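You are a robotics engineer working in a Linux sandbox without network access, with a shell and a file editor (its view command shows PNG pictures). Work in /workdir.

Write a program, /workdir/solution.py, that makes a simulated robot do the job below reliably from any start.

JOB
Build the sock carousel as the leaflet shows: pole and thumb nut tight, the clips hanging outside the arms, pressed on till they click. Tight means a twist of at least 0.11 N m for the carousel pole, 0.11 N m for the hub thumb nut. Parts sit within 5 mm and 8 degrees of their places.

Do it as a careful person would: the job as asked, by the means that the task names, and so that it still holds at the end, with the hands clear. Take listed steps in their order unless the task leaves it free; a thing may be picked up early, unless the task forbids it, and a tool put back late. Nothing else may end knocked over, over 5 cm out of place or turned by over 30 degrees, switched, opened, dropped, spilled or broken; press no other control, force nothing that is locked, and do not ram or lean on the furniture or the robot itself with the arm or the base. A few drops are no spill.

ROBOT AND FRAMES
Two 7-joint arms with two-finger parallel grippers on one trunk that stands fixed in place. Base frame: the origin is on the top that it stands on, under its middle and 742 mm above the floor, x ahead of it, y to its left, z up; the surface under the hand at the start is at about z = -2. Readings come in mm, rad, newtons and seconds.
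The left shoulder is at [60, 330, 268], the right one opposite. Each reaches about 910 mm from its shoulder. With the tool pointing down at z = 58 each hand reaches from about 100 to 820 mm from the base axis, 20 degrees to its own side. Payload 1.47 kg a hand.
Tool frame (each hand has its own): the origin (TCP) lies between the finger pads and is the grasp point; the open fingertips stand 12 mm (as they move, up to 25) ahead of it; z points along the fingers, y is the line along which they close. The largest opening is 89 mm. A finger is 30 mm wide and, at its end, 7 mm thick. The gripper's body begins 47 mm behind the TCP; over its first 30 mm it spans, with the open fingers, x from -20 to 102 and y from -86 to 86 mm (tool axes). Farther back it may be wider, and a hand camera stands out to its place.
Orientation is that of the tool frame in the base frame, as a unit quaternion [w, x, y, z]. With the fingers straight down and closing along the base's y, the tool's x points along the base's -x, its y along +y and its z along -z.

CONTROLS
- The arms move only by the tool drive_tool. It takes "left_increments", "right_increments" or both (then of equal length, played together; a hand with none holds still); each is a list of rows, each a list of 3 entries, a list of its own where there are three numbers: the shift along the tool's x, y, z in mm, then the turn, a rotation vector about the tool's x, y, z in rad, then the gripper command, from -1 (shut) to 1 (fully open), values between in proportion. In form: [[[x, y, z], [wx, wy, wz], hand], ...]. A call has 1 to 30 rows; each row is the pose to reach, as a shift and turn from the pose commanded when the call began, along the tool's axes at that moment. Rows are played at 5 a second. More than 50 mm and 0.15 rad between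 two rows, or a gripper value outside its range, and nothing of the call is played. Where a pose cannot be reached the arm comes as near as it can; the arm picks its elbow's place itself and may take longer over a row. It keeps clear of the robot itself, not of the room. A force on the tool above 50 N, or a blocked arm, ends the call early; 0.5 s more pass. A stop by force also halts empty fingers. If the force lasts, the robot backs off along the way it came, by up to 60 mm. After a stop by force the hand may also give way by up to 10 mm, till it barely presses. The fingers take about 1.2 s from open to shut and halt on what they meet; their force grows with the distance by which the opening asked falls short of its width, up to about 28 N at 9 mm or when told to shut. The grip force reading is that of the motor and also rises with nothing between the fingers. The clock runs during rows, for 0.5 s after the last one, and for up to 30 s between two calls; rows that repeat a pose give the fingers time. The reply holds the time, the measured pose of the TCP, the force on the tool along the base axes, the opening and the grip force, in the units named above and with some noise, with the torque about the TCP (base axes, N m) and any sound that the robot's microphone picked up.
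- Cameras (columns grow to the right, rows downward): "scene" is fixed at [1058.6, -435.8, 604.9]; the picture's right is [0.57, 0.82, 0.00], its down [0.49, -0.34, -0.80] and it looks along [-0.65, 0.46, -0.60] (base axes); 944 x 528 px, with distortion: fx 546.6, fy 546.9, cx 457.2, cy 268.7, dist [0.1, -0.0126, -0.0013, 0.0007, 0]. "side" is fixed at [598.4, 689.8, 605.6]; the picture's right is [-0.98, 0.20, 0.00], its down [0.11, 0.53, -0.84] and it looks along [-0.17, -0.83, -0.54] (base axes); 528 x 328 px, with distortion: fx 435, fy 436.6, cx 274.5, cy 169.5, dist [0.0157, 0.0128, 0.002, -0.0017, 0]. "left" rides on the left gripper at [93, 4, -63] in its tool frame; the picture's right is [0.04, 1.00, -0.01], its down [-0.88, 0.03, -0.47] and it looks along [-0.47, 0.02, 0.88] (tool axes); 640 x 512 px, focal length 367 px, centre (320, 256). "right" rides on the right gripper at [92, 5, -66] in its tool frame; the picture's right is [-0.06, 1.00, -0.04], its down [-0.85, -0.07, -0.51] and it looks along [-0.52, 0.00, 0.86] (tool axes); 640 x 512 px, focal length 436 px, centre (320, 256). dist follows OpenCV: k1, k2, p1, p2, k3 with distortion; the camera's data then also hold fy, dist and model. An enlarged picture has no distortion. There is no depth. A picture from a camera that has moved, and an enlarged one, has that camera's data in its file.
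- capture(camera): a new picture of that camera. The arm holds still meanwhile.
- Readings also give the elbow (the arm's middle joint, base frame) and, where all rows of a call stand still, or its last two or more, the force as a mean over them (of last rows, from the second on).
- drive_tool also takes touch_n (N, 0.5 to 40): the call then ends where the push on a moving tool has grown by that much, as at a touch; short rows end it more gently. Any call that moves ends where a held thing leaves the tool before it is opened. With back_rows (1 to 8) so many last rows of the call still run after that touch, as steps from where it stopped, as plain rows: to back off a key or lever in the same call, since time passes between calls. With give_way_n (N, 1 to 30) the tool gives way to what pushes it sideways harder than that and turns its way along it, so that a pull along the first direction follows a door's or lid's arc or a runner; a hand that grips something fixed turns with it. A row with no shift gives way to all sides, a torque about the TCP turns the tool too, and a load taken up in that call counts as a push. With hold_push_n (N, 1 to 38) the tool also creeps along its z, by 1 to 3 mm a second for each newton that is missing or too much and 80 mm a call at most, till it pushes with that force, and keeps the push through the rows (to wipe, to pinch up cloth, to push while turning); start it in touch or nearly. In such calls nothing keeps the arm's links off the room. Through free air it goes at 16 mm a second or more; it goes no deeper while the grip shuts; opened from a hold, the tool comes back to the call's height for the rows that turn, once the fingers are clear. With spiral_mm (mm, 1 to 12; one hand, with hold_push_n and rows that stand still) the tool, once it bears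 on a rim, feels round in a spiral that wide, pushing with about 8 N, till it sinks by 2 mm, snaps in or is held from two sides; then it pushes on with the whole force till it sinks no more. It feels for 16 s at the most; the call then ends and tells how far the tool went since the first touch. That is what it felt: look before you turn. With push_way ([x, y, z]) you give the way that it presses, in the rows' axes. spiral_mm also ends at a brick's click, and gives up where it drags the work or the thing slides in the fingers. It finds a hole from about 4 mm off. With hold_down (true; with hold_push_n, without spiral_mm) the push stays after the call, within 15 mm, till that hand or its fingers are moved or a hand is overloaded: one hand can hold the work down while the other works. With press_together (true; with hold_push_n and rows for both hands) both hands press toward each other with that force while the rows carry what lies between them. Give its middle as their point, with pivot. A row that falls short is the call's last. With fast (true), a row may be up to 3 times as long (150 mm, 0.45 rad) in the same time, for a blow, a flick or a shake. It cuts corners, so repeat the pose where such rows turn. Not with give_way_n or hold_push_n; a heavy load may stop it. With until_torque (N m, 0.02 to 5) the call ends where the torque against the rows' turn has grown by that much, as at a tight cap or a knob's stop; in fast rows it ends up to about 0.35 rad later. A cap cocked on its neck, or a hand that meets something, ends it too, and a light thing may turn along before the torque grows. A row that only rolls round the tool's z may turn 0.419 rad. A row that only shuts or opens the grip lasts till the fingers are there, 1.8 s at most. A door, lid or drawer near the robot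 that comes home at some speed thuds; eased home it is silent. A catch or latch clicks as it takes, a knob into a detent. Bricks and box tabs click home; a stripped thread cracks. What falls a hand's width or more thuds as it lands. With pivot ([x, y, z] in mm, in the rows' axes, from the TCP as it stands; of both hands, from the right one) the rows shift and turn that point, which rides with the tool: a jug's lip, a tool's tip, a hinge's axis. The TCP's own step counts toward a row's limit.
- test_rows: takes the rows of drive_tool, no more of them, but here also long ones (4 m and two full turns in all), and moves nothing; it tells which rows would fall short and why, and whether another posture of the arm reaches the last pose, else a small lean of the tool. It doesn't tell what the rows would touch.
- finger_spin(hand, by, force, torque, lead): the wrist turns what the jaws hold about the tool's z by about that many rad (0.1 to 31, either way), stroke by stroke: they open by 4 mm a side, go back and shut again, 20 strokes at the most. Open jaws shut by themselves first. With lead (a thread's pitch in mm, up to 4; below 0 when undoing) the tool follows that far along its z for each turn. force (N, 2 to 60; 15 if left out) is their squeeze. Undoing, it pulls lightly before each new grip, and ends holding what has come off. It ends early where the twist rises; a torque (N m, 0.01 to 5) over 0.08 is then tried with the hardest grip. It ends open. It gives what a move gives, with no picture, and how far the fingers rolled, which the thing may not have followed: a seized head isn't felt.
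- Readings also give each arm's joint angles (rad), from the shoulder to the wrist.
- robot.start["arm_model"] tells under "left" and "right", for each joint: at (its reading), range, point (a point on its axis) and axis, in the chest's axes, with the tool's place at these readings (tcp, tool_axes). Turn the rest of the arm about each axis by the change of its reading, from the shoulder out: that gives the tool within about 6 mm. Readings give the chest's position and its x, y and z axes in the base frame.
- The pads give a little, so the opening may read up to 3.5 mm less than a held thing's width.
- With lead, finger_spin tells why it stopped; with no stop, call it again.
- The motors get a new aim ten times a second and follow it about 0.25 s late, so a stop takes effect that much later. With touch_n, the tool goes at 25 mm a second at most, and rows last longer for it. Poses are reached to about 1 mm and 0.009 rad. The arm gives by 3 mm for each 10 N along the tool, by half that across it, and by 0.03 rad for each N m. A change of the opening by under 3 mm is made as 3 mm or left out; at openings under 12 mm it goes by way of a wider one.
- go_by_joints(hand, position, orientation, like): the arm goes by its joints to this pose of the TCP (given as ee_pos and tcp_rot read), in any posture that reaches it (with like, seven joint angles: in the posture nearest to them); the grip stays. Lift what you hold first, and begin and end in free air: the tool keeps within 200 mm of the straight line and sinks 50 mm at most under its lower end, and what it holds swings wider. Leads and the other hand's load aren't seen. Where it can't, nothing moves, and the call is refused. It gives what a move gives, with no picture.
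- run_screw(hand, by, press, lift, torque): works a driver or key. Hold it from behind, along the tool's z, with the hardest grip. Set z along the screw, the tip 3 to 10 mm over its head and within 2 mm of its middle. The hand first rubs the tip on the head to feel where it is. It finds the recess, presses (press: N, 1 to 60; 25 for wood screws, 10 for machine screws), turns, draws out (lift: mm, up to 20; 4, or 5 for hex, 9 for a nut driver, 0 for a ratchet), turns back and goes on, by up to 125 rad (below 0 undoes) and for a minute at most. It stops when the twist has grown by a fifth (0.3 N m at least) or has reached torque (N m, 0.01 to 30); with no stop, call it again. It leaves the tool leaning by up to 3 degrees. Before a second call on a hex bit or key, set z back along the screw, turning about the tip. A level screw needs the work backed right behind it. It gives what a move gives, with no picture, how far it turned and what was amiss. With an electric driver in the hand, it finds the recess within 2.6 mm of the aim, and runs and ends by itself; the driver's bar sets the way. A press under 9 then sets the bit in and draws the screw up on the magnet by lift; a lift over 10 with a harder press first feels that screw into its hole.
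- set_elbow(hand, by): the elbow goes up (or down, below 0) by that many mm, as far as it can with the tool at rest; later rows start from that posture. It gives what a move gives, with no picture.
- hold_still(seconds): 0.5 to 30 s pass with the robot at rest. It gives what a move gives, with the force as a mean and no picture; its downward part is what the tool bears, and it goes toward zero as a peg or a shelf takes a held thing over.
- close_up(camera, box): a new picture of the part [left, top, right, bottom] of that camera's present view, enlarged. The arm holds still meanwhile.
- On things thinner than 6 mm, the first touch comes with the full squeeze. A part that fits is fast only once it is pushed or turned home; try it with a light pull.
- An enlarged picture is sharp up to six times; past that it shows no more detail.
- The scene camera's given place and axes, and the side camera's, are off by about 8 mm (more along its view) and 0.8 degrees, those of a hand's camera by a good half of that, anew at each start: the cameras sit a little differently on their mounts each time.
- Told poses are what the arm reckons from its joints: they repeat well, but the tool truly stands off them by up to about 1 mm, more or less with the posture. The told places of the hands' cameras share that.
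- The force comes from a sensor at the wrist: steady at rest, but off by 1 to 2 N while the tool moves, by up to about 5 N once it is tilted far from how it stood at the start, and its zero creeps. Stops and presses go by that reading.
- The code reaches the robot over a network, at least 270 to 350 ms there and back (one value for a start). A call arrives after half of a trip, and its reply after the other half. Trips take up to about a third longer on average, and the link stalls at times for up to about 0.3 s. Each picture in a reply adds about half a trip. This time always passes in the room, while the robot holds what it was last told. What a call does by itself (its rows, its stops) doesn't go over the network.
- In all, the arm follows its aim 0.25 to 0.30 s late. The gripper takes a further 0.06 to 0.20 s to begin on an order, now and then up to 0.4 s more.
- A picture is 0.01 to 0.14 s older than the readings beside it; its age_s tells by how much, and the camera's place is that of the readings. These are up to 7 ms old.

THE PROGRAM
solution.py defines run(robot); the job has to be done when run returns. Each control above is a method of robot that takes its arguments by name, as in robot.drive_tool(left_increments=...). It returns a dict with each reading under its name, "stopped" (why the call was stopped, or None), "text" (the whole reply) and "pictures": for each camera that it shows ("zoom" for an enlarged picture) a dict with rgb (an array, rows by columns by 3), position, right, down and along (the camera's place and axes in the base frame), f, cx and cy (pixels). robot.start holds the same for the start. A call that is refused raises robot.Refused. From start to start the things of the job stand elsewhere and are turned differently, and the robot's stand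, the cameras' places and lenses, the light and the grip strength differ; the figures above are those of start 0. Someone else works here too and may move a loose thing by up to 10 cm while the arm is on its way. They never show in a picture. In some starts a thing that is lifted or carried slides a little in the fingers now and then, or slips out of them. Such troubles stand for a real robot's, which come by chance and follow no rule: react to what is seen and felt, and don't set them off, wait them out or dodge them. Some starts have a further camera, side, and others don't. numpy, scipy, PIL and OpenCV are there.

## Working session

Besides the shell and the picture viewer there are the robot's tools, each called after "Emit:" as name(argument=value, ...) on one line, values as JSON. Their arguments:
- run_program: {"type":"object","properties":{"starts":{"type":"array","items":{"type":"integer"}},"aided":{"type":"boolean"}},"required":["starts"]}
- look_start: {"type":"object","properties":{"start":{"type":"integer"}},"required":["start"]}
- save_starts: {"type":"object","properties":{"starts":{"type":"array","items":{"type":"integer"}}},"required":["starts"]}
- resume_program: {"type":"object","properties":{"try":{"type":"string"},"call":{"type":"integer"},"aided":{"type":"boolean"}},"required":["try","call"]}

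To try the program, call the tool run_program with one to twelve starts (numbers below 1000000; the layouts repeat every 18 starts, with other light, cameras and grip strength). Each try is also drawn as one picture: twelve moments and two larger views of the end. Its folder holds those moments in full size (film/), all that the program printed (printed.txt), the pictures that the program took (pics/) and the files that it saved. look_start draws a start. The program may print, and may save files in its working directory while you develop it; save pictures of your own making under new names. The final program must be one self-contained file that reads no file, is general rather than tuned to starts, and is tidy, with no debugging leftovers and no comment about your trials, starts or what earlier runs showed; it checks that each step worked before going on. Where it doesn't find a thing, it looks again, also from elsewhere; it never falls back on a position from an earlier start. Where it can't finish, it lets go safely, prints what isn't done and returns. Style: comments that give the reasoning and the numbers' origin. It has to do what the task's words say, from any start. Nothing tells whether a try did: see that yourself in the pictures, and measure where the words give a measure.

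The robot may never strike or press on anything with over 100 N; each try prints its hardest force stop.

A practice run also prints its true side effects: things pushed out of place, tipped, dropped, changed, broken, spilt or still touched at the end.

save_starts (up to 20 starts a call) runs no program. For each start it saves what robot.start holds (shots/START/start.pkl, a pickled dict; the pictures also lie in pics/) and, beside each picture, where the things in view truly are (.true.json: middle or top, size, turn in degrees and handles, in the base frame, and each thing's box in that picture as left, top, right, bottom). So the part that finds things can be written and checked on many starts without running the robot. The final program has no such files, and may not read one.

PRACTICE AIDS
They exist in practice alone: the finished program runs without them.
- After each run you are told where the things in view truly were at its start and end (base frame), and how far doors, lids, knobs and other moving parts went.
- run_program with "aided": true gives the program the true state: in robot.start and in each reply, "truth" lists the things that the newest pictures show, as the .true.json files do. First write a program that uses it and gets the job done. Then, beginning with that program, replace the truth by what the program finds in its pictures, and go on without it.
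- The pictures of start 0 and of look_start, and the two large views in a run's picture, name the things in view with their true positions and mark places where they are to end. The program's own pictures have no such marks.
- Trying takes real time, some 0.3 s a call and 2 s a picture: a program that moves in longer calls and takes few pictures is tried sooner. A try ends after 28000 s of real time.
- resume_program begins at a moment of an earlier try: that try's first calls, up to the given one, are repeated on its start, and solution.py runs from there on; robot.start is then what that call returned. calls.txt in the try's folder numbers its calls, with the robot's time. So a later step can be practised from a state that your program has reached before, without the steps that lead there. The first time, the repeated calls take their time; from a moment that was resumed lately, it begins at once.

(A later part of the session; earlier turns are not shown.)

Emit:
run_program(starts=[108,109,111,112,113,114,115,116,119,120,121,122], aided=true)

```text
start 108: the program ran to its end; ended at 2128 s after 1131 calls; force stops 0; side effects: none; picture: runs/036_start108/film.png
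truly, at the start (base frame, mm): arm hub middle [549.0, -47.0, 18.0], turned -86.0 degrees; hub cover middle [489.0, -119.0, 14.0], turned -138.0 degrees; carousel arm middle [711.0, -226.0, 12.0], turned -165.0 degrees; carousel arm middle [545.0, -132.0, 14.0], turned 53.0 degrees; carousel arm middle [561.0, -324.0, 7.0], turned 29.0 degrees; carousel arm middle [618.0, -167.0, 27.0], turned -32.0 degrees; carousel arm middle [598.0, -188.0, 27.0], turned -30.0 degrees; carousel arm middle [510.0, -207.0, 20.0], turned 150.0 degrees; carousel pole middle [185.0, 26.0, 25.0], turned -122.0 degrees; hub thumb nut middle [380.0, -134.0, 16.0], turned 55.0 degrees; sock clip middle [362.0, 113.0, 37.0], turned 46.0 degrees; sock clip middle [327.0, 136.0, 36.0], turned 58.0 degrees; sock clip middle [284.0, 145.0, 38.0], turned 58.0 degrees; sock clip middle [266.0, 171.0, 37.0], turned 55.0 degrees; sock clip middle [221.0, 184.0, 38.0], turned 58.0 degrees; sock clip middle [190.0, 204.0, 38.0], turned 58.0 degrees
truly, at the end (base frame, mm): arm hub middle [428.0, -3.0, 209.0], turned 83.0 degrees; hub cover middle [428.0, -2.0, 234.0], turned 145.0 degrees; carousel arm middle [478.0, -40.0, 220.0], turned -37.0 degrees; carousel arm middle [372.0, -27.0, 220.0], turned -157.0 degrees; carousel arm middle [421.0, -64.0, 220.0], turned -97.0 degrees; carousel arm middle [435.0, 59.0, 220.0], turned 84.0 degrees; carousel arm middle [379.0, 35.0, 220.0], turned 143.0 degrees; carousel arm middle [485.0, 22.0, 220.0], turned 24.0 degrees; carousel pole middle [428.0, -3.0, 142.0], turned -43.0 degrees; hub thumb nut middle [428.0, -3.0, 248.0], turned -71.0 degrees; sock clip middle [440.0, 108.0, 213.0], turned 84.0 degrees; sock clip middle [517.0, -69.0,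 213.0], turned -38.0 degrees; sock clip middle [530.0, 42.0, 213.0], turned 23.0 degrees; sock clip middle [414.0, -113.0, 213.0], turned -99.0 degrees; sock clip middle [340.0, 64.0, 213.0], turned 145.0 degrees; sock clip middle [326.0, -47.0, 214.0], turned -157.0 degrees
the nut does not come tight.
the fingers did not get the clip.
the fingers did not get the clip.
The carousel is built.

start 109: the program ran to its end; ended at 2111 s after 1126 calls; force stops 0; side effects: none; picture: runs/036_start109/film.png
truly, at the start (base frame, mm): arm hub middle [362.0, -226.0, 14.0], turned -77.0 degrees; hub cover middle [356.0, -327.0, 10.0], turned 125.0 degrees; carousel arm middle [210.0, -386.0, 8.0], turned 26.0 degrees; carousel arm middle [433.0, -395.0, 0.0], turned 8.0 degrees; carousel arm middle [168.0, -305.0, 10.0], turned 111.0 degrees; carousel arm middle [258.0, -242.0, 23.0], turned 174.0 degrees; carousel arm middle [250.0, -202.0, 23.0], turned -176.0 degrees; carousel arm middle [249.0, -174.0, 23.0], turned 179.0 degrees; carousel pole middle [703.0, -170.0, 20.0], turned 91.0 degrees; hub thumb nut middle [403.0, -123.0, 3.0], turned 165.0 degrees; sock clip middle [614.0, -321.0, 33.0], turned -89.0 degrees; sock clip middle [650.0, -321.0, 33.0], turned -89.0 degrees; sock clip middle [686.0, -320.0, 33.0], turned -89.0 degrees; sock clip middle [725.0, -332.0, 32.0], turned -109.0 degrees; sock clip middle [766.0, -331.0, 32.0], turned -101.0 degrees; sock clip middle [795.0, -318.0, 33.0], turned -87.0 degrees
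truly, at the end (base frame, mm): arm hub middle [489.0, -279.0, 201.0], turned 36.0 degrees; hub cover middle [490.0, -279.0, 225.0], turned -75.0 degrees; carousel arm middle [434.0, -255.0, 211.0], turned 157.0 degrees; carousel arm middle [496.0, -339.0, 212.0], turned -84.0 degrees; carousel arm middle [538.0, -242.0, 212.0], turned 37.0 degrees; carousel arm middle [482.0, -218.0, 212.0], turned 97.0 degrees; carousel arm middle [440.0, -314.0, 212.0], turned -144.0 degrees; carousel arm middle [545.0, -304.0, 212.0], turned -25.0 degrees; carousel pole middle [489.0, -278.0, 135.0], turned -158.0 degrees; hub thumb nut middle [489.0, -278.0, 238.0], turned -9.0 degrees; sock clip middle [401.0, -343.0, 205.0], turned -146.0 degrees; sock clip middle [476.0, -170.0, 205.0], turned 97.0 degrees; sock clip middle [501.0, -387.0, 205.0], turned -86.0 degrees; sock clip middle [390.0, -236.0, 205.0], turned 157.0 degrees; sock clip middle [588.0, -324.0, 205.0], turned -26.0 degrees; sock clip middle [576.0, -213.0, 205.0], turned 38.0 degrees
The carousel is built.

start 111: the program ran to its end; ended at 2384 s after 1288 calls; force stops 1, the hardest at 51 N; side effects: none; picture: runs/036_start111/film.png
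truly, at the start (base frame, mm): arm hub middle [394.0, -343.0, 11.0], turned 173.0 degrees; hub cover middle [412.0, -255.0, 7.0], turned 64.0 degrees; carousel arm middle [150.0, -277.0, -1.0], turned -85.0 degrees; carousel arm middle [256.0, -349.0, 19.0], turned -109.0 degrees; carousel arm middle [403.0, -403.0, 7.0], turned -179.0 degrees; carousel arm middle [269.0, -276.0, 21.0], turned 3.0 degrees; carousel arm middle [266.0, -236.0, 21.0], turned -177.0 degrees; carousel arm middle [265.0, -205.0, 21.0], turned -176.0 degrees; carousel pole middle [740.0, -179.0, 18.0], turned 93.0 degrees; hub thumb nut middle [587.0, -150.0, 9.0], turned -91.0 degrees; sock clip middle [641.0, -348.0, 31.0], turned -74.0 degrees; sock clip middle [671.0, -348.0, 31.0], turned -89.0 degrees; sock clip middle [730.0, -351.0, 30.0], turned -78.0 degrees; sock clip middle [767.0, -333.0, 32.0], turned -87.0 degrees; sock clip middle [803.0, -345.0, 31.0], turned -80.0 degrees; sock clip middle [833.0, -329.0, 32.0], turned -86.0 degrees
truly, at the end (base frame, mm): arm hub middle [523.0, -300.0, 206.0], turned 179.0 degrees; hub cover middle [523.0, -300.0, 231.0], turned 87.0 degrees; carousel arm middle [586.0, -301.0, 217.0], turned -1.0 degrees; carousel arm middle [492.0, -245.0, 217.0], turned 119.0 degrees; carousel arm middle [555.0, -246.0, 217.0], turned 59.0 degrees; carousel arm middle [460.0, -299.0, 217.0], turned 179.0 degrees; carousel arm middle [490.0, -354.0, 217.0], turned -122.0 degrees; carousel arm middle [554.0, -355.0, 217.0], turned -61.0 degrees; carousel pole middle [523.0, -300.0, 138.0], turned -52.0 degrees; hub thumb nut middle [523.0, -300.0, 245.0], turned 149.0 degrees; sock clip middle [464.0, -397.0, 210.0], turned -123.0 degrees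; sock clip middle [467.0, -202.0, 210.0], turned 120.0 degrees; sock clip middle [577.0, -399.0, 210.0], turned -62.0 degrees; sock clip middle [410.0, -298.0, 210.0], turned 179.0 degrees; sock clip middle [636.0, -302.0, 210.0], turned -1.0 degrees; sock clip middle [581.0, -203.0, 210.0], turned 60.0 degrees
the pole does not come tight.
the arm slipped out of the fingers.
there is no free way for the arm.
The carousel is built.

start 112: the program ran to its end; ended at 2290 s after 1231 calls; force stops 0; side effects: none; picture: runs/036_start112/film.png
truly, at the start (base frame, mm): arm hub middle [404.0, -275.0, 12.0], turned 55.0 degrees; hub cover middle [375.0, -171.0, 8.0], turned 140.0 degrees; carousel arm middle [324.0, -329.0, 8.0], turned -102.0 degrees; carousel arm middle [236.0, -290.0, 21.0], turned -164.0 degrees; carousel arm middle [269.0, -253.0, 21.0], turned -178.0 degrees; carousel arm middle [267.0, -215.0, 21.0], turned 3.0 degrees; carousel arm middle [279.0, -164.0, 21.0], turned -170.0 degrees; carousel arm middle [272.0, -145.0, 8.0], turned -116.0 degrees; carousel pole middle [710.0, -136.0, 17.0], turned -70.0 degrees; hub thumb nut middle [567.0, -105.0, 10.0], turned 166.0 degrees; sock clip middle [628.0, -301.0, 29.0], turned -111.0 degrees; sock clip middle [669.0, -298.0, 29.0], turned -86.0 degrees; sock clip middle [696.0, -282.0, 31.0], turned -88.0 degrees; sock clip middle [732.0, -281.0, 31.0], turned -88.0 degrees; sock clip middle [767.0, -280.0, 31.0], turned -88.0 degrees; sock clip middle [815.0, -278.0, 31.0], turned -73.0 degrees
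truly, at the end (base frame, mm): arm hub middle [503.0, -247.0, 193.0], turned 123.0 degrees; hub cover middle [503.0, -246.0, 217.0], turned 167.0 degrees; carousel arm middle [562.0, -245.0, 204.0], turned 2.0 degrees; carousel arm middle [471.0, -197.0, 204.0], turned 122.0 degrees; carousel arm middle [475.0, -299.0, 204.0], turned -118.0 degrees; carousel arm middle [530.0, -194.0, 204.0], turned 62.0 degrees; carousel arm middle [534.0, -297.0, 204.0], turned -58.0 degrees; carousel arm middle [444.0, -249.0, 204.0], turned -178.0 degrees; carousel pole middle [503.0, -247.0, 130.0], turned 92.0 degrees; hub thumb nut middle [503.0, -247.0, 230.0], turned 158.0 degrees; sock clip middle [446.0, -157.0, 198.0], turned 124.0 degrees; sock clip middle [453.0, -340.0, 198.0], turned -119.0 degrees; sock clip middle [559.0, -337.0, 197.0], turned -59.0 degrees; sock clip middle [398.0, -251.0, 198.0], turned -178.0 degrees; sock clip middle [609.0, -243.0, 197.0], turned 1.0 degrees; sock clip middle [552.0, -153.0, 197.0], turned 63.0 degrees
the fingers did not get the arm.
the fingers did not get the arm.
The carousel is built.

start 113: the program ran to its end; ended at 2920 s after 1530 calls; force stops 0; side effects: none; picture: runs/036_start113/film.png
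truly, at the start (base frame, mm): arm hub middle [402.0, -331.0, 17.0], turned 1.0 degrees; hub cover middle [393.0, -222.0, 14.0], turned -162.0 degrees; carousel arm middle [276.0, -373.0, 26.0], turned -173.0 degrees; carousel arm middle [200.0, -303.0, 14.0], turned -85.0 degrees; carousel arm middle [148.0, -259.0, 10.0], turned 74.0 degrees; carousel arm middle [279.0, -280.0, 26.0], turned -4.0 degrees; carousel arm middle [282.0, -243.0, 26.0], turned -4.0 degrees; carousel arm middle [280.0, -183.0, 20.0], turned -141.0 degrees; carousel pole middle [731.0, -244.0, 24.0], turned 86.0 degrees; hub thumb nut middle [662.0, -304.0, 15.0], turned 54.0 degrees; sock clip middle [618.0, -392.0, 36.0], turned -112.0 degrees; sock clip middle [658.0, -401.0, 35.0], turned -73.0 degrees; sock clip middle [703.0, -389.0, 36.0], turned -94.0 degrees; sock clip middle [744.0, -405.0, 35.0], turned -80.0 degrees; sock clip middle [774.0, -393.0, 36.0], turned -94.0 degrees; sock clip middle [809.0, -395.0, 36.0], turned -94.0 degrees
truly, at the end (base frame, mm): arm hub middle [515.0, -332.0, 200.0], turned -108.0 degrees; hub cover middle [515.0, -333.0, 224.0], turned -50.0 degrees; carousel arm middle [573.0, -320.0, 211.0], turned 12.0 degrees; carousel arm middle [457.0, -345.0, 211.0], turned -167.0 degrees; carousel arm middle [554.0, -377.0, 211.0], turned -49.0 degrees; carousel arm middle [475.0, -289.0, 211.0], turned 132.0 degrees; carousel arm middle [497.0, -389.0, 211.0], turned -108.0 degrees; carousel arm middle [532.0, -276.0, 211.0], turned 73.0 degrees; carousel pole middle [514.0, -333.0, 136.0], turned -98.0 degrees; hub thumb nut middle [514.0, -333.0, 237.0], turned -63.0 degrees; sock clip middle [482.0, -434.0, 204.0], turned -110.0 degrees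; sock clip middle [585.0, -412.0, 204.0], turned -48.0 degrees; sock clip middle [411.0, -356.0, 204.0], turned -168.0 degrees; sock clip middle [443.0, -254.0, 204.0], turned 134.0 degrees; sock clip middle [546.0, -231.0, 204.0], turned 74.0 degrees; sock clip middle [619.0, -310.0, 204.0], turned 13.0 degrees
the arm slipped out of the fingers.
the arm is not where it was.
the arm is not where it was.
there is no way to take the arm.
there is no way to take the arm.
the fingers did not get the arm.
the arm slipped out of the fingers.
the fingers did not get the arm.
the fingers did not get the arm.
the fingers did not get the arm.
the fingers did not get the arm.
The carousel is built.

start 114: the program ran to its end; ended at 2273 s after 1189 calls; force stops 0; side effects: none; picture: runs/036_start114/film.png
truly, at the start (base frame, mm): arm hub middle [366.0, -366.0, 13.0], turned -7.0 degrees; hub cover middle [397.0, -231.0, 9.0], turned -75.0 degrees; carousel arm middle [263.0, -402.0, 22.0], turned -2.0 degrees; carousel arm middle [265.0, -364.0, 22.0], turned 178.0 degrees; carousel arm middle [187.0, -423.0, 9.0], turned 93.0 degrees; carousel arm middle [268.0, -289.0, 22.0], turned -2.0 degrees; carousel arm middle [270.0, -251.0, 22.0], turned 178.0 degrees; carousel arm middle [273.0, -220.0, 22.0], turned 178.0 degrees; carousel pole middle [727.0, -242.0, 20.0], turned 88.0 degrees; hub thumb nut middle [682.0, -301.0, 11.0], turned -58.0 degrees; sock clip middle [629.0, -387.0, 33.0], turned -92.0 degrees; sock clip middle [665.0, -389.0, 33.0], turned -92.0 degrees; sock clip middle [701.0, -390.0, 33.0], turned -92.0 degrees; sock clip middle [737.0, -392.0, 33.0], turned -92.0 degrees; sock clip middle [780.0, -403.0, 32.0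], turned -82.0 degrees; sock clip middle [820.0, -395.0, 33.0], turned -91.0 degrees
truly, at the end (base frame, mm): arm hub middle [508.0, -336.0, 199.0], turned 10.0 degrees; hub cover middle [508.0, -336.0, 224.0], turned 2.0 degrees; carousel arm middle [528.0, -279.0, 210.0], turned 70.0 degrees; carousel arm middle [469.0, -291.0, 210.0], turned 131.0 degrees; carousel arm middle [449.0, -347.0, 210.0], turned -170.0 degrees; carousel arm middle [568.0, -326.0, 210.0], turned 10.0 degrees; carousel arm middle [487.0, -393.0, 210.0], turned -111.0 degrees; carousel arm middle [547.0, -383.0, 210.0], turned -50.0 degrees; carousel pole middle [508.0, -336.0, 134.0], turned -22.0 degrees; hub thumb nut middle [508.0, -336.0, 236.0], turned -90.0 degrees; sock clip middle [402.0, -356.0, 203.0], turned -170.0 degrees; sock clip middle [437.0, -254.0, 203.0], turned 132.0 degrees; sock clip middle [615.0, -318.0, 203.0], turned 10.0 degrees; sock clip middle [470.0, -437.0, 203.0], turned -113.0 degrees; sock clip middle [544.0, -234.0, 203.0], turned 73.0 degrees; sock clip middle [577.0, -420.0, 203.0], turned -51.0 degrees
The carousel is built.

start 115: the program ran to its end; ended at 525 s after 214 calls; force stops 6, the hardest at 111 N; side effects: wj sock clip0 on the floor; picture: runs/036_start115/film.png
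truly, at the start (base frame, mm): arm hub middle [582.0, -428.0, 14.0], turned 37.0 degrees; hub cover middle [484.0, -413.0, 10.0], turned 139.0 degrees; carousel arm middle [628.0, -533.0, 8.0], turned -132.0 degrees; carousel arm middle [558.0, -613.0, 10.0], turned 9.0 degrees; carousel arm middle [383.0, -529.0, 3.0], turned 81.0 degrees; carousel arm middle [497.0, -527.0, 23.0], turned -102.0 degrees; carousel arm middle [459.0, -520.0, 23.0], turned -100.0 degrees; carousel arm middle [426.0, -504.0, 23.0], turned -101.0 degrees; carousel pole middle [510.0, -58.0, 20.0], turned 170.0 degrees; hub thumb nut middle [562.0, -136.0, 11.0], turned 56.0 degrees; sock clip middle [651.0, -176.0, 33.0], turned -16.0 degrees; sock clip middle [649.0, -140.0, 33.0], turned -10.0 degrees; sock clip middle [655.0, -103.0, 33.0], turned -10.0 degrees; sock clip middle [672.0, -72.0, 32.0], turned -19.0 degrees; sock clip middle [686.0, -31.0, 31.0], turned -25.0 degrees; sock clip middle [678.0, 11.0, 33.0], turned -23.0 degrees
truly, at the end (base frame, mm): arm hub middle [591.0, -432.0, 14.0], turned 37.0 degrees; hub cover middle [493.0, -417.0, 10.0], turned 139.0 degrees; carousel arm middle [635.0, -536.0, 8.0], turned -131.0 degrees; carousel arm middle [567.0, -616.0, 10.0], turned 10.0 degrees; carousel arm middle [391.0, -544.0, 3.0], turned 81.0 degrees; carousel arm middle [506.0, -531.0, 23.0], turned -101.0 degrees; carousel arm middle [468.0, -525.0, 23.0], turned -99.0 degrees; carousel arm middle [435.0, -508.0, 23.0], turned -101.0 degrees; carousel pole middle [583.0, -278.0, 137.0], turned 62.0 degrees; hub thumb nut middle [568.0, -139.0, 11.0], turned 57.0 degrees; sock clip middle [889.0, -65.0, -733.0], turned -15.0 degrees; sock clip middle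 [656.0, -143.0, 33.0], turned -9.0 degrees; sock clip middle [662.0, -106.0, 33.0], turned -9.0 degrees; sock clip middle [678.0, -75.0, 32.0], turned -19.0 degrees; sock clip middle [692.0, -34.0, 31.0], turned -24.0 degrees; sock clip middle [698.0, 8.0, 31.0], turned -9.0 degrees
the pole does not come tight.
the pole is not on its seat.
the pole is not on its seat.
the arm was stopped on its way.
the arm was stopped on its way.
the arm was stopped on its way.
the arm was stopped on its way.
the arm was stopped on its way.
the arm was stopped on its way.
Not finished: the arm was stopped on its way. Not fitted: 1 x pole, 1 x hub, 6 x arm, 1 x cover, 1 x nut, 6 x

start 116: the program ran to its end; ended at 2301 s after 1205 calls; force stops 0; side effects: none; picture: runs/036_start116/film.png
truly, at the start (base frame, mm): arm hub middle [358.0, -399.0, 18.0], turned 94.0 degrees; hub cover middle [378.0, -267.0, 14.0], turned -109.0 degrees; carousel arm middle [281.0, -375.0, 27.0], turned -156.0 degrees; carousel arm middle [212.0, -137.0, 4.0], turned 103.0 degrees; carousel arm middle [226.0, -318.0, 26.0], turned 158.0 degrees; carousel arm middle [259.0, -289.0, 27.0], turned 176.0 degrees; carousel arm middle [253.0, -261.0, 27.0], turned 175.0 degrees; carousel arm middle [252.0, -217.0, 27.0], turned 176.0 degrees; carousel pole middle [701.0, -259.0, 25.0], turned 86.0 degrees; hub thumb nut middle [848.0, -428.0, 5.0], turned 164.0 degrees; sock clip middle [598.0, -413.0, 36.0], turned -91.0 degrees; sock clip middle [636.0, -402.0, 37.0], turned -94.0 degrees; sock clip middle [685.0, -407.0, 37.0], turned -91.0 degrees; sock clip middle [716.0, -418.0, 36.0], turned -89.0 degrees; sock clip middle [743.0, -410.0, 37.0], turned -94.0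 degrees; sock clip middle [770.0, -420.0, 36.0], turned -94.0 degrees
truly, at the end (base frame, mm): arm hub middle [482.0, -347.0, 202.0], turned -127.0 degrees; hub cover middle [482.0, -347.0, 226.0], turned -112.0 degrees; carousel arm middle [518.0, -300.0, 212.0], turned 53.0 degrees; carousel arm middle [423.0, -340.0, 212.0], turned 173.0 degrees; carousel arm middle [541.0, -355.0, 212.0], turned -8.0 degrees; carousel arm middle [459.0, -292.0, 212.0], turned 113.0 degrees; carousel arm middle [445.0, -394.0, 212.0], turned -128.0 degrees; carousel arm middle [505.0, -402.0, 212.0], turned -67.0 degrees; carousel pole middle [482.0, -347.0, 138.0], turned -74.0 degrees; hub thumb nut middle [482.0, -347.0, 239.0], turned 133.0 degrees; sock clip middle [416.0, -431.0, 206.0], turned -130.0 degrees; sock clip middle [440.0, -249.0, 206.0], turned 114.0 degrees; sock clip middle [523.0, -446.0, 206.0], turned -68.0 degrees; sock clip middle [376.0, -334.0, 206.0], turned 173.0 degrees; sock clip middle [588.0, -362.0, 206.0], turned -8.0 degrees; sock clip middle [546.0, -262.0, 206.0], turned 54.0 degrees
the nut does not come tight.
the fingers did not get the clip.
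The carousel is built.

start 119: the program ran to its end; ended at 2125 s after 1163 calls; force stops 0; side effects: none; picture: runs/036_start119/film.png
truly, at the start (base frame, mm): arm hub middle [354.0, -402.0, 16.0], turned -1.0 degrees; hub cover middle [385.0, -260.0, 12.0], turned -111.0 degrees; carousel arm middle [165.0, -357.0, 16.0], turned -108.0 degrees; carousel arm middle [251.0, -421.0, 26.0], turned 175.0 degrees; carousel arm middle [242.0, -177.0, 5.0], turned -9.0 degrees; carousel arm middle [257.0, -315.0, 26.0], turned 174.0 degrees; carousel arm middle [262.0, -259.0, 26.0], turned 172.0 degrees; carousel arm middle [272.0, -221.0, 26.0], turned -179.0 degrees; carousel pole middle [730.0, -271.0, 23.0], turned 86.0 degrees; hub thumb nut middle [781.0, -224.0, 6.0], turned -53.0 degrees; sock clip middle [613.0, -430.0, 35.0], turned -110.0 degrees; sock clip middle [662.0, -420.0, 36.0], turned -94.0 degrees; sock clip middle [699.0, -422.0, 36.0], turned -94.0 degrees; sock clip middle [736.0, -425.0, 36.0], turned -92.0 degrees; sock clip middle [762.0, -440.0, 35.0], turned -104.0 degrees; sock clip middle [810.0, -430.0, 36.0], turned -94.0 degrees
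truly, at the end (base frame, mm): arm hub middle [503.0, -361.0, 207.0], turned 173.0 degrees; hub cover middle [503.0, -361.0, 233.0], turned -48.0 degrees; carousel arm middle [564.0, -369.0, 219.0], turned -8.0 degrees; carousel arm middle [541.0, -312.0, 219.0], turned 52.0 degrees; carousel arm middle [478.0, -304.0, 219.0], turned 114.0 degrees; carousel arm middle [441.0, -352.0, 219.0], turned 172.0 degrees; carousel arm middle [465.0, -410.0, 219.0], turned -127.0 degrees; carousel arm middle [527.0, -418.0, 219.0], turned -67.0 degrees; carousel pole middle [503.0, -361.0, 141.0], turned -165.0 degrees; hub thumb nut middle [503.0, -361.0, 246.0], turned -150.0 degrees; sock clip middle [435.0, -449.0, 212.0], turned -130.0 degrees; sock clip middle [458.0, -259.0, 212.0], turned 114.0 degrees; sock clip middle [392.0, -346.0, 212.0], turned 172.0 degrees; sock clip middle [545.0, -463.0, 212.0], turned -68.0 degrees; sock clip middle [613.0, -376.0, 212.0], turned -8.0 degrees; sock clip middle [571.0, -273.0, 212.0], turned 53.0 degrees
The carousel is built.

start 120: the program ran to its end; ended at 2236 s after 1192 calls; force stops 0; side effects: none; picture: runs/036_start120/film.png
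truly, at the start (base frame, mm): arm hub middle [370.0, -360.0, 15.0], turned -44.0 degrees; hub cover middle [374.0, -275.0, 11.0], turned 84.0 degrees; carousel arm middle [260.0, -367.0, 24.0], turned -178.0 degrees; carousel arm middle [348.0, -432.0, 11.0], turned 165.0 degrees; carousel arm middle [176.0, -361.0, 11.0], turned 107.0 degrees; carousel arm middle [267.0, -301.0, 24.0], turned 162.0 degrees; carousel arm middle [274.0, -264.0, 24.0], turned 169.0 degrees; carousel arm middle [272.0, -212.0, 24.0], turned 176.0 degrees; carousel pole middle [726.0, -258.0, 21.0], turned 86.0 degrees; hub thumb nut middle [550.0, -235.0, 12.0], turned 128.0 degrees; sock clip middle [616.0, -416.0, 32.0], turned -79.0 degrees; sock clip middle [659.0, -402.0, 34.0], turned -94.0 degrees; sock clip middle [689.0, -416.0, 33.0], turned -99.0 degrees; sock clip middle [731.0, -408.0, 34.0], turned -94.0 degrees; sock clip middle [775.0, -421.0, 33.0], turned -79.0 degrees; sock clip middle [802.0, -413.0, 34.0], turned -94.0 degrees
truly, at the end (base frame, mm): arm hub middle [502.0, -345.0, 201.0], turned 65.0 degrees; hub cover middle [503.0, -345.0, 225.0], turned 121.0 degrees; carousel arm middle [466.0, -297.0, 211.0], turned 128.0 degrees; carousel arm middle [442.0, -352.0, 211.0], turned -173.0 degrees; carousel arm middle [562.0, -339.0, 211.0], turned 7.0 degrees; carousel arm middle [537.0, -394.0, 211.0], turned -55.0 degrees; carousel arm middle [526.0, -290.0, 211.0], turned 67.0 degrees; carousel arm middle [477.0, -400.0, 211.0], turned -115.0 degrees; carousel pole middle [502.0, -345.0, 136.0], turned -90.0 degrees; hub thumb nut middle [502.0, -345.0, 238.0], turned -21.0 degrees; sock clip middle [394.0, -358.0, 205.0], turned -174.0 degrees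; sock clip middle [456.0, -444.0, 205.0], turned -117.0 degrees; sock clip middle [609.0, -333.0, 205.0], turned 7.0 degrees; sock clip middle [545.0, -246.0, 205.0], turned 69.0 degrees; sock clip middle [437.0, -259.0, 205.0], turned 128.0 degrees; sock clip middle [564.0, -434.0, 205.0], turned -55.0 degrees
there is no free way for the arm.
The carousel is built.

start 121: the program ran to its end; ended at 2318 s after 1184 calls; force stops 0; side effects: none; picture: runs/036_start121/film.png
truly, at the start (base frame, mm): arm hub middle [372.0, -313.0, 15.0], turned -60.0 degrees; hub cover middle [374.0, -157.0, 11.0], turned 83.0 degrees; carousel arm middle [193.0, -238.0, 17.0], turned 177.0 degrees; carousel arm middle [177.0, -313.0, 9.0], turned -62.0 degrees; carousel arm middle [178.0, -140.0, 11.0], turned 104.0 degrees; carousel arm middle [278.0, -215.0, 24.0], turned 169.0 degrees; carousel arm middle [277.0, -179.0, 24.0], turned 171.0 degrees; carousel arm middle [272.0, -142.0, 24.0], turned 173.0 degrees; carousel pole middle [731.0, -146.0, 21.0], turned 90.0 degrees; hub thumb nut middle [905.0, -359.0, 2.0], turned -109.0 degrees; sock clip middle [646.0, -309.0, 34.0], turned -101.0 degrees; sock clip middle [682.0, -307.0, 34.0], turned -97.0 degrees; sock clip middle [722.0, -304.0, 34.0], turned -88.0 degrees; sock clip middle [752.0, -305.0, 34.0], turned -72.0 degrees; sock clip middle [783.0, -314.0, 32.0], turned -90.0 degrees; sock clip middle [835.0, -299.0, 35.0], turned -101.0 degrees
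truly, at the end (base frame, mm): arm hub middle [512.0, -249.0, 204.0], turned 163.0 degrees; hub cover middle [512.0, -250.0, 229.0], turned 41.0 degrees; carousel arm middle [498.0, -190.0, 215.0], turned 104.0 degrees; carousel arm middle [454.0, -232.0, 215.0], turned 164.0 degrees; carousel arm middle [467.0, -291.0, 215.0], turned -137.0 degrees; carousel arm middle [526.0, -309.0, 215.0], turned -77.0 degrees; carousel arm middle [571.0, -267.0, 215.0], turned -17.0 degrees; carousel arm middle [557.0, -207.0, 215.0], turned 44.0 degrees; carousel pole middle [512.0, -249.0, 138.0], turned -177.0 degrees; hub thumb nut middle [512.0, -250.0, 242.0], turned -6.0 degrees; sock clip middle [486.0, -143.0, 208.0], turned 105.0 degrees; sock clip middle [407.0, -218.0, 208.0], turned 164.0 degrees; sock clip middle [432.0, -324.0, 208.0], turned -139.0 degrees; sock clip middle [592.0, -173.0, 208.0], turned 44.0 degrees; sock clip middle [537.0, -357.0, 208.0], turned -79.0 degrees; sock clip middle [618.0, -282.0, 208.0], turned -17.0 degrees
The carousel is built.

start 122: the program ran to its end; ended at 3852 s after 1988 calls; force stops 0; side effects: wj sock clip1 on the floor; picture: runs/036_start122/film.png
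truly, at the start (base frame, mm): arm hub middle [358.0, -320.0, 10.0], turned 164.0 degrees; hub cover middle [379.0, -233.0, 7.0], turned 117.0 degrees; carousel arm middle [199.0, -85.0, -1.0], turned 160.0 degrees; carousel arm middle [428.0, -400.0, 7.0], turned -20.0 degrees; carousel arm middle [267.0, -277.0, 20.0], turned -171.0 degrees; carousel arm middle [237.0, -223.0, 19.0], turned 169.0 degrees; carousel arm middle [264.0, -199.0, 20.0], turned 173.0 degrees; carousel arm middle [251.0, -155.0, 19.0], turned 175.0 degrees; carousel pole middle [730.0, -228.0, 17.0], turned 83.0 degrees; hub thumb nut middle [865.0, -383.0, -3.0], turned 111.0 degrees; sock clip middle [627.0, -371.0, 30.0], turned -109.0 degrees; sock clip middle [665.0, -373.0, 30.0], turned -100.0 degrees; sock clip middle [692.0, -376.0, 30.0], turned -97.0 degrees; sock clip middle [729.0, -381.0, 30.0], turned -97.0 degrees; sock clip middle [765.0, -385.0, 30.0], turned -97.0 degrees; sock clip middle [794.0, -405.0, 28.0], turned -94.0 degrees
truly, at the end (base frame, mm): arm hub middle [500.0, -306.0, 201.0], turned 41.0 degrees; hub cover middle [500.0, -307.0, 226.0], turned -151.0 degrees; carousel arm middle [488.0, -246.0, 212.0], turned 102.0 degrees; carousel arm middle [453.0, -346.0, 212.0], turned -140.0 degrees; carousel arm middle [512.0, -367.0, 212.0], turned -79.0 degrees; carousel arm middle [442.0, -287.0, 212.0], turned 162.0 degrees; carousel arm middle [559.0, -326.0, 212.0], turned -19.0 degrees; carousel arm middle [547.0, -266.0, 212.0], turned 41.0 degrees; carousel pole middle [500.0, -306.0, 134.0], turned -131.0 degrees; hub thumb nut middle [500.0, -306.0, 239.0], turned 54.0 degrees; sock clip middle [522.0, -415.0, 205.0], turned -79.0 degrees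; sock clip middle [211.0, -977.0, -743.0], turned 87.0 degrees; sock clip middle [415.0, -377.0, 205.0], turned -142.0 degrees; sock clip middle [605.0, -342.0, 205.0], turned -18.0 degrees; sock clip middle [395.0, -271.0, 205.0], turned 162.0 degrees; sock clip middle [584.0, -233.0, 205.0], turned 42.0 degrees
the clip slipped out of the fingers.
the clip is not where it was.
a missing clip is nowhere to be seen.
the clip is not where it was.
a missing clip is nowhere to be seen.
the clip is not where it was.
a missing clip is nowhere to be seen.
a missing clip is nowhere to be seen.
a missing clip is nowhere to be seen.
a missing clip is nowhere to be seen.
Not finished: a missing clip is nowhere to be seen. Not fitted: 1 x clip
```

```bash
cd /workdir; grep -v "^    \. " runs/036_start115/log.txt | grep -v "^found" | cut -c1-330
```

```text
alone 8 (0.94 0.93 0.93 0.93 0.97 0.97 0.97 0.97)
cal 8 0.88 [4.2 3.4 -0.5] pole 214.3
base 0.85 [576.6 -291.4 3.4]
refine [-0.6 0.3 -1.3] -0.04 0.16 0.06 [-0.3 -0.2 0.7 -0.3 0.0 0.9 -0.1 -0.0 0.5]
board 0.59 0.95 0.21
watcher scene 0.73 2359 [8.6 -8.2 7.1] 0.64 #1 c63
  refit [0.2 -0.1 0.3] [0.0 0.0 0.0] (0.91 0.89 0.88)
  refit [0.0 -0.0 0.0] [0.0 0.0 0.0] (0.91)
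  watcher [-1.0 1.0 -1.5] 0.91 #2 c70
inspect clip 3 0.78 moved 0.62 0.02 [677.9 12.0 33.4] up 0.99 #3 c76 E[-0.1  1.   0.4] 8/7 yaw37
seize clip right cost 1.60 grasp [7.7 -1.1 33.1] [0.0 0.4 -0.9] [-0.0 -0.9 -0.4] w 28.8 tool z [0.0 0.4 -0.9]
  still there 0.77 98 [-0.2 -0.3 0.1]
  shut [0.9 -0.2 0.6] gap 28.9 [-0.5 -0.2 -0.4]
inspect clip 3 0.82 moved 1.72 0.03 [692.1 10.8 31.4] up 1.00 #4 c93 E[0.1 0.8 0.4] 4/4 yaw37
  steadied True [330.3 -56.7 43.0]
inspect pole 3 0.69 moved 0.52 0.04 [509.5 -57.8 20.8] up -0.00 #5 c99 E[-0.5  0.2  0.8] 90/90
seize pole right cost 1.01 grasp [15.9 0.0 97.6] [-0.6 0.0 -0.8] [0.8 0.0 -0.6] w 17.3 tool z [-0.1 -0.8 -0.6]
  still there 0.71 54 [0.0 -0.0 0.1]
  shut [0.4 0.4 0.4] gap 17.2 [-1.0 0.8 -0.4]
  hold pole 1 0 0.65 13 [-0.2 0.4 -0.1] 0.09 slid 0.68 12 [-1.0 0.3 2.3] 0.94
  held 0.65 [-0.2 0.4 -0.1] 0.09 #6 c108 E[0.  0.2 0.7] 90/90
put pole 0.23 tool z [0.2 -0.5 -0.8] q [0.3 0.3 -0.0 2.1 -0.8 0.9 -1.1]
  refit [0.0 0.0 0.0] [0.0 0.0 0.0] (0.86 0.90)
  hold pole 2 1 0.67 25 [1.1 0.3 -0.4] 0.68 SLID 0.85 10 [2.5 0.3 0.1] 0.83
  held 0.85 [2.4 0.3 0.1] 0.83 #7 c111 E[-0.8  0.5 -0.7] 1/1
  refit [0.0 0.0 0.0] [0.0 0.0 0.0] (0.84 0.92)
  hold pole 2 1 0.72 20 [-0.8 -0.5 -0.1] 0.25 SLID 0.82 12 [-0.8 -0.5 -0.2] 0.65
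  held 0.84 [-0.8 -0.5 -0.2] 0.62 #8 c114 E[0.4 0.  0. ] 1/0
  try (0 0) H 5.55 of 13.5 [-2.4 -0.7 5.0] at [-0.0 -0.0]
  set pole H 5.55 [-2.4 -0.7 5.0] 
  seat pole set 0.69 H 7.03 aside 0.58 angle 0.08 #9 c132 E[0.2 0.1 1.5] 0/0
  spin None [-0.4 -0.2 -2.5] dq 0.14 -0.01 -0.15 0.02 0.03 -0.03 q7 -1.37 2.06
  STOP drive_tool stopped in row 15 (right hand): the arm was blocked (upper arm on something outside); the commanded pose is now the measured one [ 577. -295.  222.] [-0.2 -0.2 -0.2] c139
Setback: the pole does not come tight. c140
  HEARD thud c141
  seat pole set 0.28 H 3.43 aside 8.05 angle 3.63 #10 c148 E[-0.3 -0.   0.7] 4/0
Setback: the pole is not on its seat. c148
  refit [1.3 -0.4 -0.2] [0.0 0.0 0.0] (0.17 0.18 0.09)
  refit [5.4 -1.6 0.3] [0.0 0.0 0.0] (0.49 0.66 0.08)
adopted pole (0.56 0.76 0.01)
  refit [0.0 0.0 0.0] [0.0 0.0 0.0] (0.23)
  watcher [-0.3 -0.7 -0.1] 0.23 #11 c155
  seat pole set 0.44 H 3.05 aside 9.19 angle 2.90 #12 c162 E[ 1.9 -2.8  0.5] 3/0
  spin the twist at the wrist rose to the torque asked for [-0.0 15.9 -3.1] dq 0.05 0.01 -0.02 -0.01 0.01 0.00 q7 -1.50 0.16
    twist 0.14 0.13 0.14 0.14 0.15 0.18 0.18 0.11 0.12 0.18 0.19 0.12 0.14 0.12 0.19 0.18 0.16 0.12 [-1.5 0.5 5.9]
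  seat pole fast 0.28 H 1.90 aside 9.64 angle 3.42 #13 c201 E[ 0.8 -5.7  1.3] 3/0
Setback: the pole is not on its seat. c201
  STOP go_by_joints stopped (right hand): the force on the tool passed its limit at 103 N (the readings are from after the stop); the commanded pose is now the measured one [ 574. -296.  267.] [-1.   0.3  0.5] c202
Setback: the arm was stopped on its way. c203
  STOP go_by_joints stopped (right hand): the force on the tool passed its limit at 104 N (the readings are from after the stop); the commanded pose is now the measured one [ 572. -295.  217.] [-2.2 -0.9  3.8] c204
Setback: the arm was stopped on its way. c205
  STOP go_by_joints stopped (right hand): the force on the tool passed its limit at 98 N (the readings are from after the stop); the commanded pose is now the measured one [ 575. -294.  251.] [0.3 0.6 0.3] c206
Setback: the arm was stopped on its way. c207
  STOP go_by_joints stopped (right hand): the force on the tool passed its limit at 106 N (the readings are from after the stop); the commanded pose is now the measured one [ 574. -295.  218.] [-2.6 -0.9  3.5] c208
Setback: the arm was stopped on its way. c209
  STOP go_by_joints stopped (right hand): the force on the tool passed its limit at 111 N (the readings are from after the stop); the commanded pose is now the measured one [ 576. -297.  268.] [-1.5 -0.9  2.7] c210
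Setback: the arm was stopped on its way. c211
  STOP go_by_joints stopped (right hand): the force on the tool passed its limit at 103 N (the readings are from after the stop); the commanded pose is now the measured one [ 576. -296.  268.] [-2.  -0.1  1.9] c212
Setback: the arm was stopped on its way. c213
Not finished: the arm was stopped on its way. Not fitted: 1 x pole, 1 x hub, 6 x arm, 1 x cover, 1 x nut, 6 x clip c213
```

View /workdir/runs/036_start115/film.png

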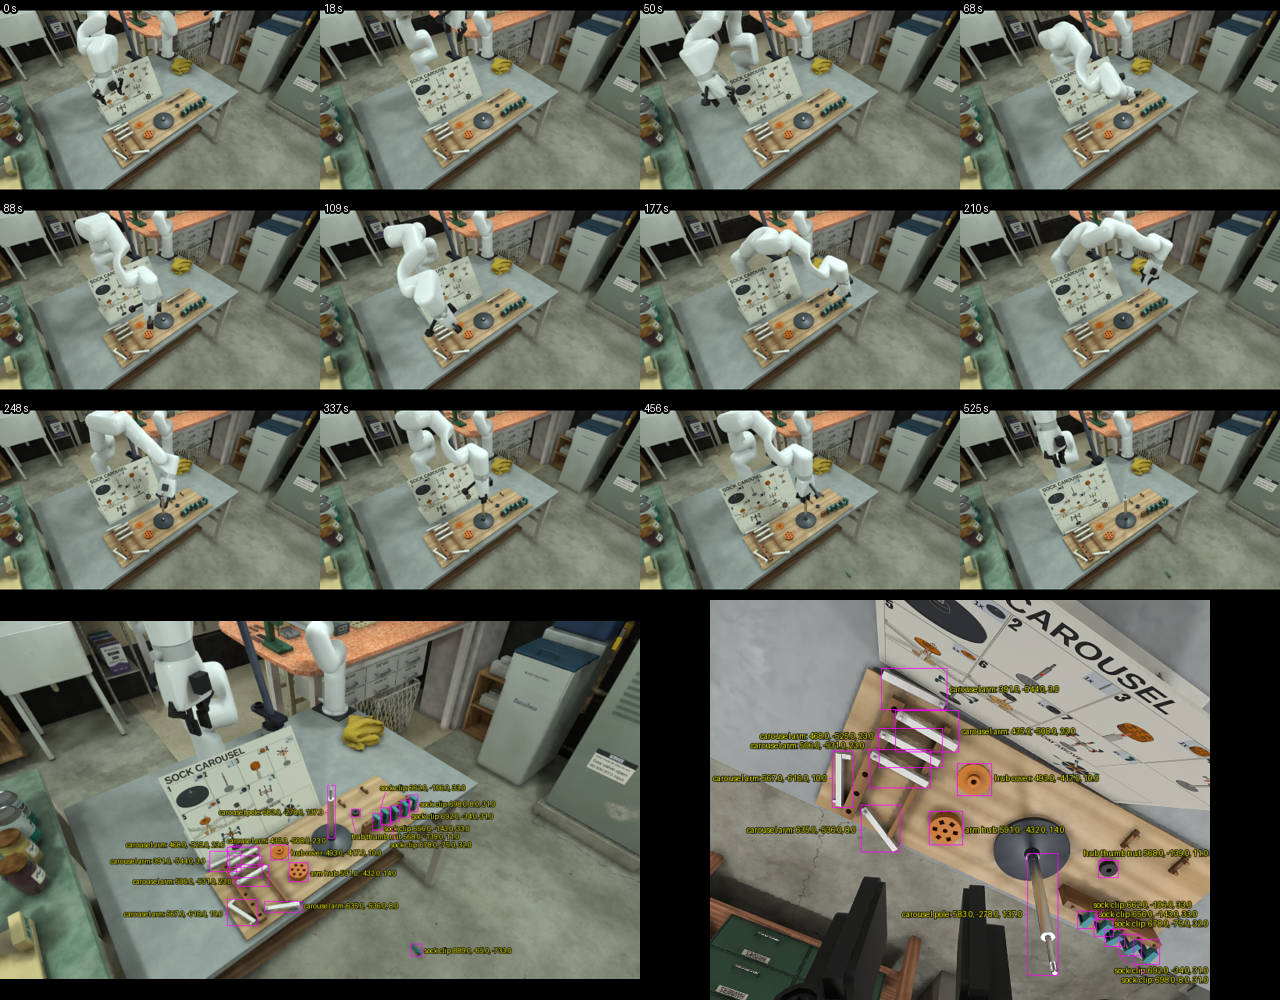

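```bash
cd /workdir && for s in 108 111 116; do echo == $s; grep -v "^    \. " runs/036_start$s/log.txt | grep -B7 -A0 "does not come tight" | grep -v "refit\|watcher" | cut -c1-250; done; echo; grep -h "  spin" runs/036_start*/log.txt runs/031_start*/log.txt | sed 's/the twist at the wrist rose to the torque asked for/TW/' | awk '{m=0; for(i=NF-8;i<=NF-3;i++){v=$i<0?-$i:$i; if(v>m)m=v}; if(m>0.25) print}' | cut -c1-160; grep -h "  spin" runs/036_start*/log.txt | wc -l;  grep -h "  spin None" runs/036_start*/log.txt | awk '{printf "%s>%s ", $(NF-1), $NF}'
```

```text
== 108
  try (0 0) H 8.67 of 12.0 [-1.4 -0.6 3.5] at [0.1 -0.4]
  set nut H 8.67 [-1.4 -0.6 3.5] 
  turn 0.00 6.14
  seat nut set 0.87 H 8.57 aside 0.10 angle 0.54 #63 c690 E[-0.7  0.2  0.5] 1/0 yaw85
  spin None [0.2 -0.1 -2.7] dq -0.14 -0.01 0.14 0.02 -0.00 -0.02 q7 -1.65 1.79
  STOP drive_tool stopped in row 18 (right hand): the arm was blocked; the commanded pose is now the measured one [427.  -5. 286.] [-0.1 -0.5  0.3] c697
Setback: the nut does not come tight. c698
== 111
  hold pole 2 1 0.78 17 [-0.2 -0.2 -0.3] 0.10 slid 0.79 16 [-0.1 -0.2 -0.3] 0.16
  held 0.81 [-0.1 -0.2 -0.3] 0.05 #10 c139 E[ 0.2  0.7 -0.2] 0/0
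  try (0 0) H 5.70 of 14.0 [-1.0 -0.5 3.7] at [-0.4 0.2]
  set pole H 5.70 [-1.0 -0.5 3.7] 
  seat pole set 0.82 H 5.45 aside 0.13 angle 0.08 #11 c156 E[-0.3 -0.7  0.4] 0/0
  spin None [0.1 -0.0 -3.4] dq -0.07 0.01 0.06 0.00 0.01 -0.00 q7 -1.51 1.93
  STOP drive_tool stopped in row 1 (right hand): the force on the tool passed its limit at 51 N (the readings are from after the stop); the commanded pose is now the measured one [ 524. -300.  204.] [-0.6  1.9  4.2] c163
Setback: the pole does not come tight. c164
== 116
  spin None [0.9 -0.6 -3.6] dq -0.34 0.01 0.31 0.00 0.06 -0.00 q7 -1.60 1.79
  spin None [1.0 0.0 -7.1] dq -1.92 -0.83 1.38 -0.06 0.94 0.41 q7 -1.60 3.06
  turn 0.00 6.14
  seat nut set 0.87 H 1.18 aside 0.30 angle 0.83 #68 c801 E[-0.3  0.6 -0.5] 1/0 yaw-128
  spin the twist at the wrist rose to the torque asked for [0.7 0.8 -0.2] dq -0.28 0.00 0.27 0.01 0.05 -0.01 q7 -1.60 1.60
    twist -0.03 -0.03 -0.03 -0.03 -0.02 -0.02 -0.02 -0.02 -0.02 -0.01 -0.01 -0.01 -0.01 -0.01 0.00 0.00 0.00 0.00 [1.1 0.4 8.0]
Setback: the nut does not come tight. c834

  spin TW [-0.9 -1.3 -4.3] dq 1.29 0.86 -1.74 -0.06 0.94 0.39 q7 -1.49 1.76
  spin TW [0.8 0.1 -5.9] dq 1.32 0.69 -1.74 -0.05 0.73 0.25 q7 -1.66 1.05
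  spin TW [0.4 -0.1 -4.9] dq -1.39 -0.20 1.31 -0.01 0.33 0.04 q7 -1.83 0.83
  spin None [0.9 -0.6 -4.4] dq -1.48 -0.78 1.01 -0.05 0.83 0.36 q7 -1.55 3.06
  spin None [-0.1 0.8 -4.1] dq -1.92 -0.85 1.42 -0.05 0.85 0.35 q7 -1.59 3.00
  spin TW [-0.3 -1.4 -4.6] dq -1.61 -0.51 1.44 -0.03 0.59 0.14 q7 -1.63 -0.21
  spin None [-0.2 -0.2 -2.1] dq -1.80 -0.78 1.38 -0.05 0.83 0.32 q7 -1.57 3.04
  spin TW [0.3 0.3 -4.3] dq -1.72 -0.86 1.37 -0.07 0.88 0.37 q7 -1.58 1.91
  spin None [0.2 0.4 -6.1] dq -1.77 -0.77 1.34 -0.05 0.80 0.31 q7 -1.34 3.06
  spin TW [0.4 1.0 -5.2] dq -1.57 -0.44 1.42 -0.03 0.51 0.11 q7 -1.46 1.29
  spin None [0.2 0.7 -4.5] dq -1.76 -0.75 1.33 -0.04 0.81 0.31 q7 -1.80 3.05
  spin TW [0.8 0.0 -2.5] dq -1.94 -1.32 1.01 -0.12 1.21 0.81 q7 -1.80 0.09
  spin TW [0.1 -0.8 -4.3] dq -1.06 -0.25 0.97 -0.02 0.37 0.07 q7 -1.38 1.09
  spin None [0.9 -0.6 -3.6] dq -0.34 0.01 0.31 0.00 0.06 -0.00 q7 -1.60 1.79
  spin None [1.0 0.0 -7.1] dq -1.92 -0.83 1.38 -0.06 0.94 0.41 q7 -1.60 3.06
  spin TW [0.7 0.8 -0.2] dq -0.28 0.00 0.27 0.01 0.05 -0.01 q7 -1.60 1.60
  spin TW [-0.2 0.3 -6.1] dq -1.48 -0.18 1.40 0.00 0.29 0.02 q7 -1.36 0.75
  spin None [-0.4 0.5 -7.6] dq -1.83 -0.77 1.36 -0.05 0.83 0.33 q7 -1.70 3.06
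  spin TW [-1.1 -0.7 -3.2] dq -1.44 -0.28 1.34 -0.01 0.36 0.06 q7 -1.49 0.55
  spin None [-0.0 -0.7 -7.9] dq -1.39 -0.74 0.97 -0.04 0.77 0.32 q7 -1.55 3.05
  spin TW [-0.7 1.2 -4.4] dq -1.71 -0.74 1.42 -0.04 0.79 0.26 q7 -1.79 0.67
  spin None [0.0 0.6 -3.0] dq -1.81 -0.80 1.34 -0.05 0.82 0.32 q7 -1.38 3.04
  spin TW [0.2 0.2 -2.9] dq -2.01 -1.40 0.98 -0.11 1.26 0.85 q7 -1.39 0.46
  spin TW [-0.2 0.4 -2.5] dq -1.56 -0.57 1.34 -0.04 0.68 0.20 q7 -1.39 0.36
  spin None [-0.6 0.6 -4.9] dq -1.49 -0.77 1.04 -0.04 0.81 0.33 q7 -1.56 3.06
  spin None [0.4 -0.7 -3.6] dq -0.52 0.02 0.49 -0.00 0.14 -0.00 q7 -1.64 1.69
  spin None [0.1 -0.5 -2.9] dq -0.58 0.01 0.52 0.01 0.16 -0.01 q7 -1.76 1.53
  spin None [0.8 -1.1 -3.5] dq -0.60 0.02 0.53 -0.00 0.17 -0.00 q7 -1.76 1.52
  spin TW [0.1 -0.6 -2.4] dq -0.44 0.02 0.40 0.00 0.12 -0.01 q7 -1.77 0.73
  spin None [0.8 0.2 -7.0] dq -0.29 0.00 0.28 0.02 0.03 -0.02 q7 -1.81 1.90
  spin TW [0.4 0.5 -9.5] dq -0.29 0.01 0.28 0.02 0.03 -0.03 q7 -1.81 1.03
  spin None [-0.0 0.4 -3.1] dq -0.30 0.00 0.28 0.01 0.05 -0.01 q7 -1.73 1.67
  spin None [0.3 0.7 -6.1] dq -0.36 -0.00 0.34 0.02 0.05 -0.03 q7 -1.73 1.97
  spin TW [-0.1 -0.1 -9.1] dq -0.31 -0.00 0.29 0.04 0.05 -0.04 q7 -1.73 0.98
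  spin None [-0.7 -0.5 -7.6] dq -0.26 -0.01 0.25 0.03 0.02 -0.03 q7 -1.35 2.36
  spin TW [0.2 -0.2 -4.2] dq 0.26 0.00 -0.25 0.02 -0.04 -0.02 q7 -1.51 -0.90
  spin None [1.1 -0.1 -3.1] dq -0.33 0.02 0.31 -0.01 0.05 0.01 q7 -1.79 1.60
  spin None [1.4 0.0 -6.4] dq -0.36 0.03 0.34 -0.01 0.06 0.01 q7 -1.79 1.89
  spin TW [1.4 0.2 -7.1] dq -0.33 0.04 0.31 -0.02 0.05 0.01 q7 -1.79 1.42
  spin TW [-0.0 0.2 -5.9] dq -1.94 -0.86 1.38 -0.07 0.96 0.45 q7 -1.79 -0.58
83
-1.49>1.93 -1.65>1.79 -1.66>1.79 -1.83>1.59 -1.55>1.87 -1.55>3.06 -1.51>1.93 -1.59>1.83 -1.59>3.00 -1.63>1.82 -1.57>1.87 -1.57>3.04 -1.58>1.87 -1.34>2.09 -1.34>3.06 -1.46>1.98 -1.80>1.64 -1.80>3.05 -1.80>1.62 -1.37>2.06 -1.38>2.07 -1.60>1.79 -1.60>3.06 -1.36>2.05 -1.70>1.71 -1.70>3.06 -1.49>1.96 -1.55>1.90 -1.55>3.05 -1.79>1.64 -1.38>2.04 -1.38>3.04 -1.39>2.04 -1.39>2.04 -1.56>1.87 -1.56>3.06 
```

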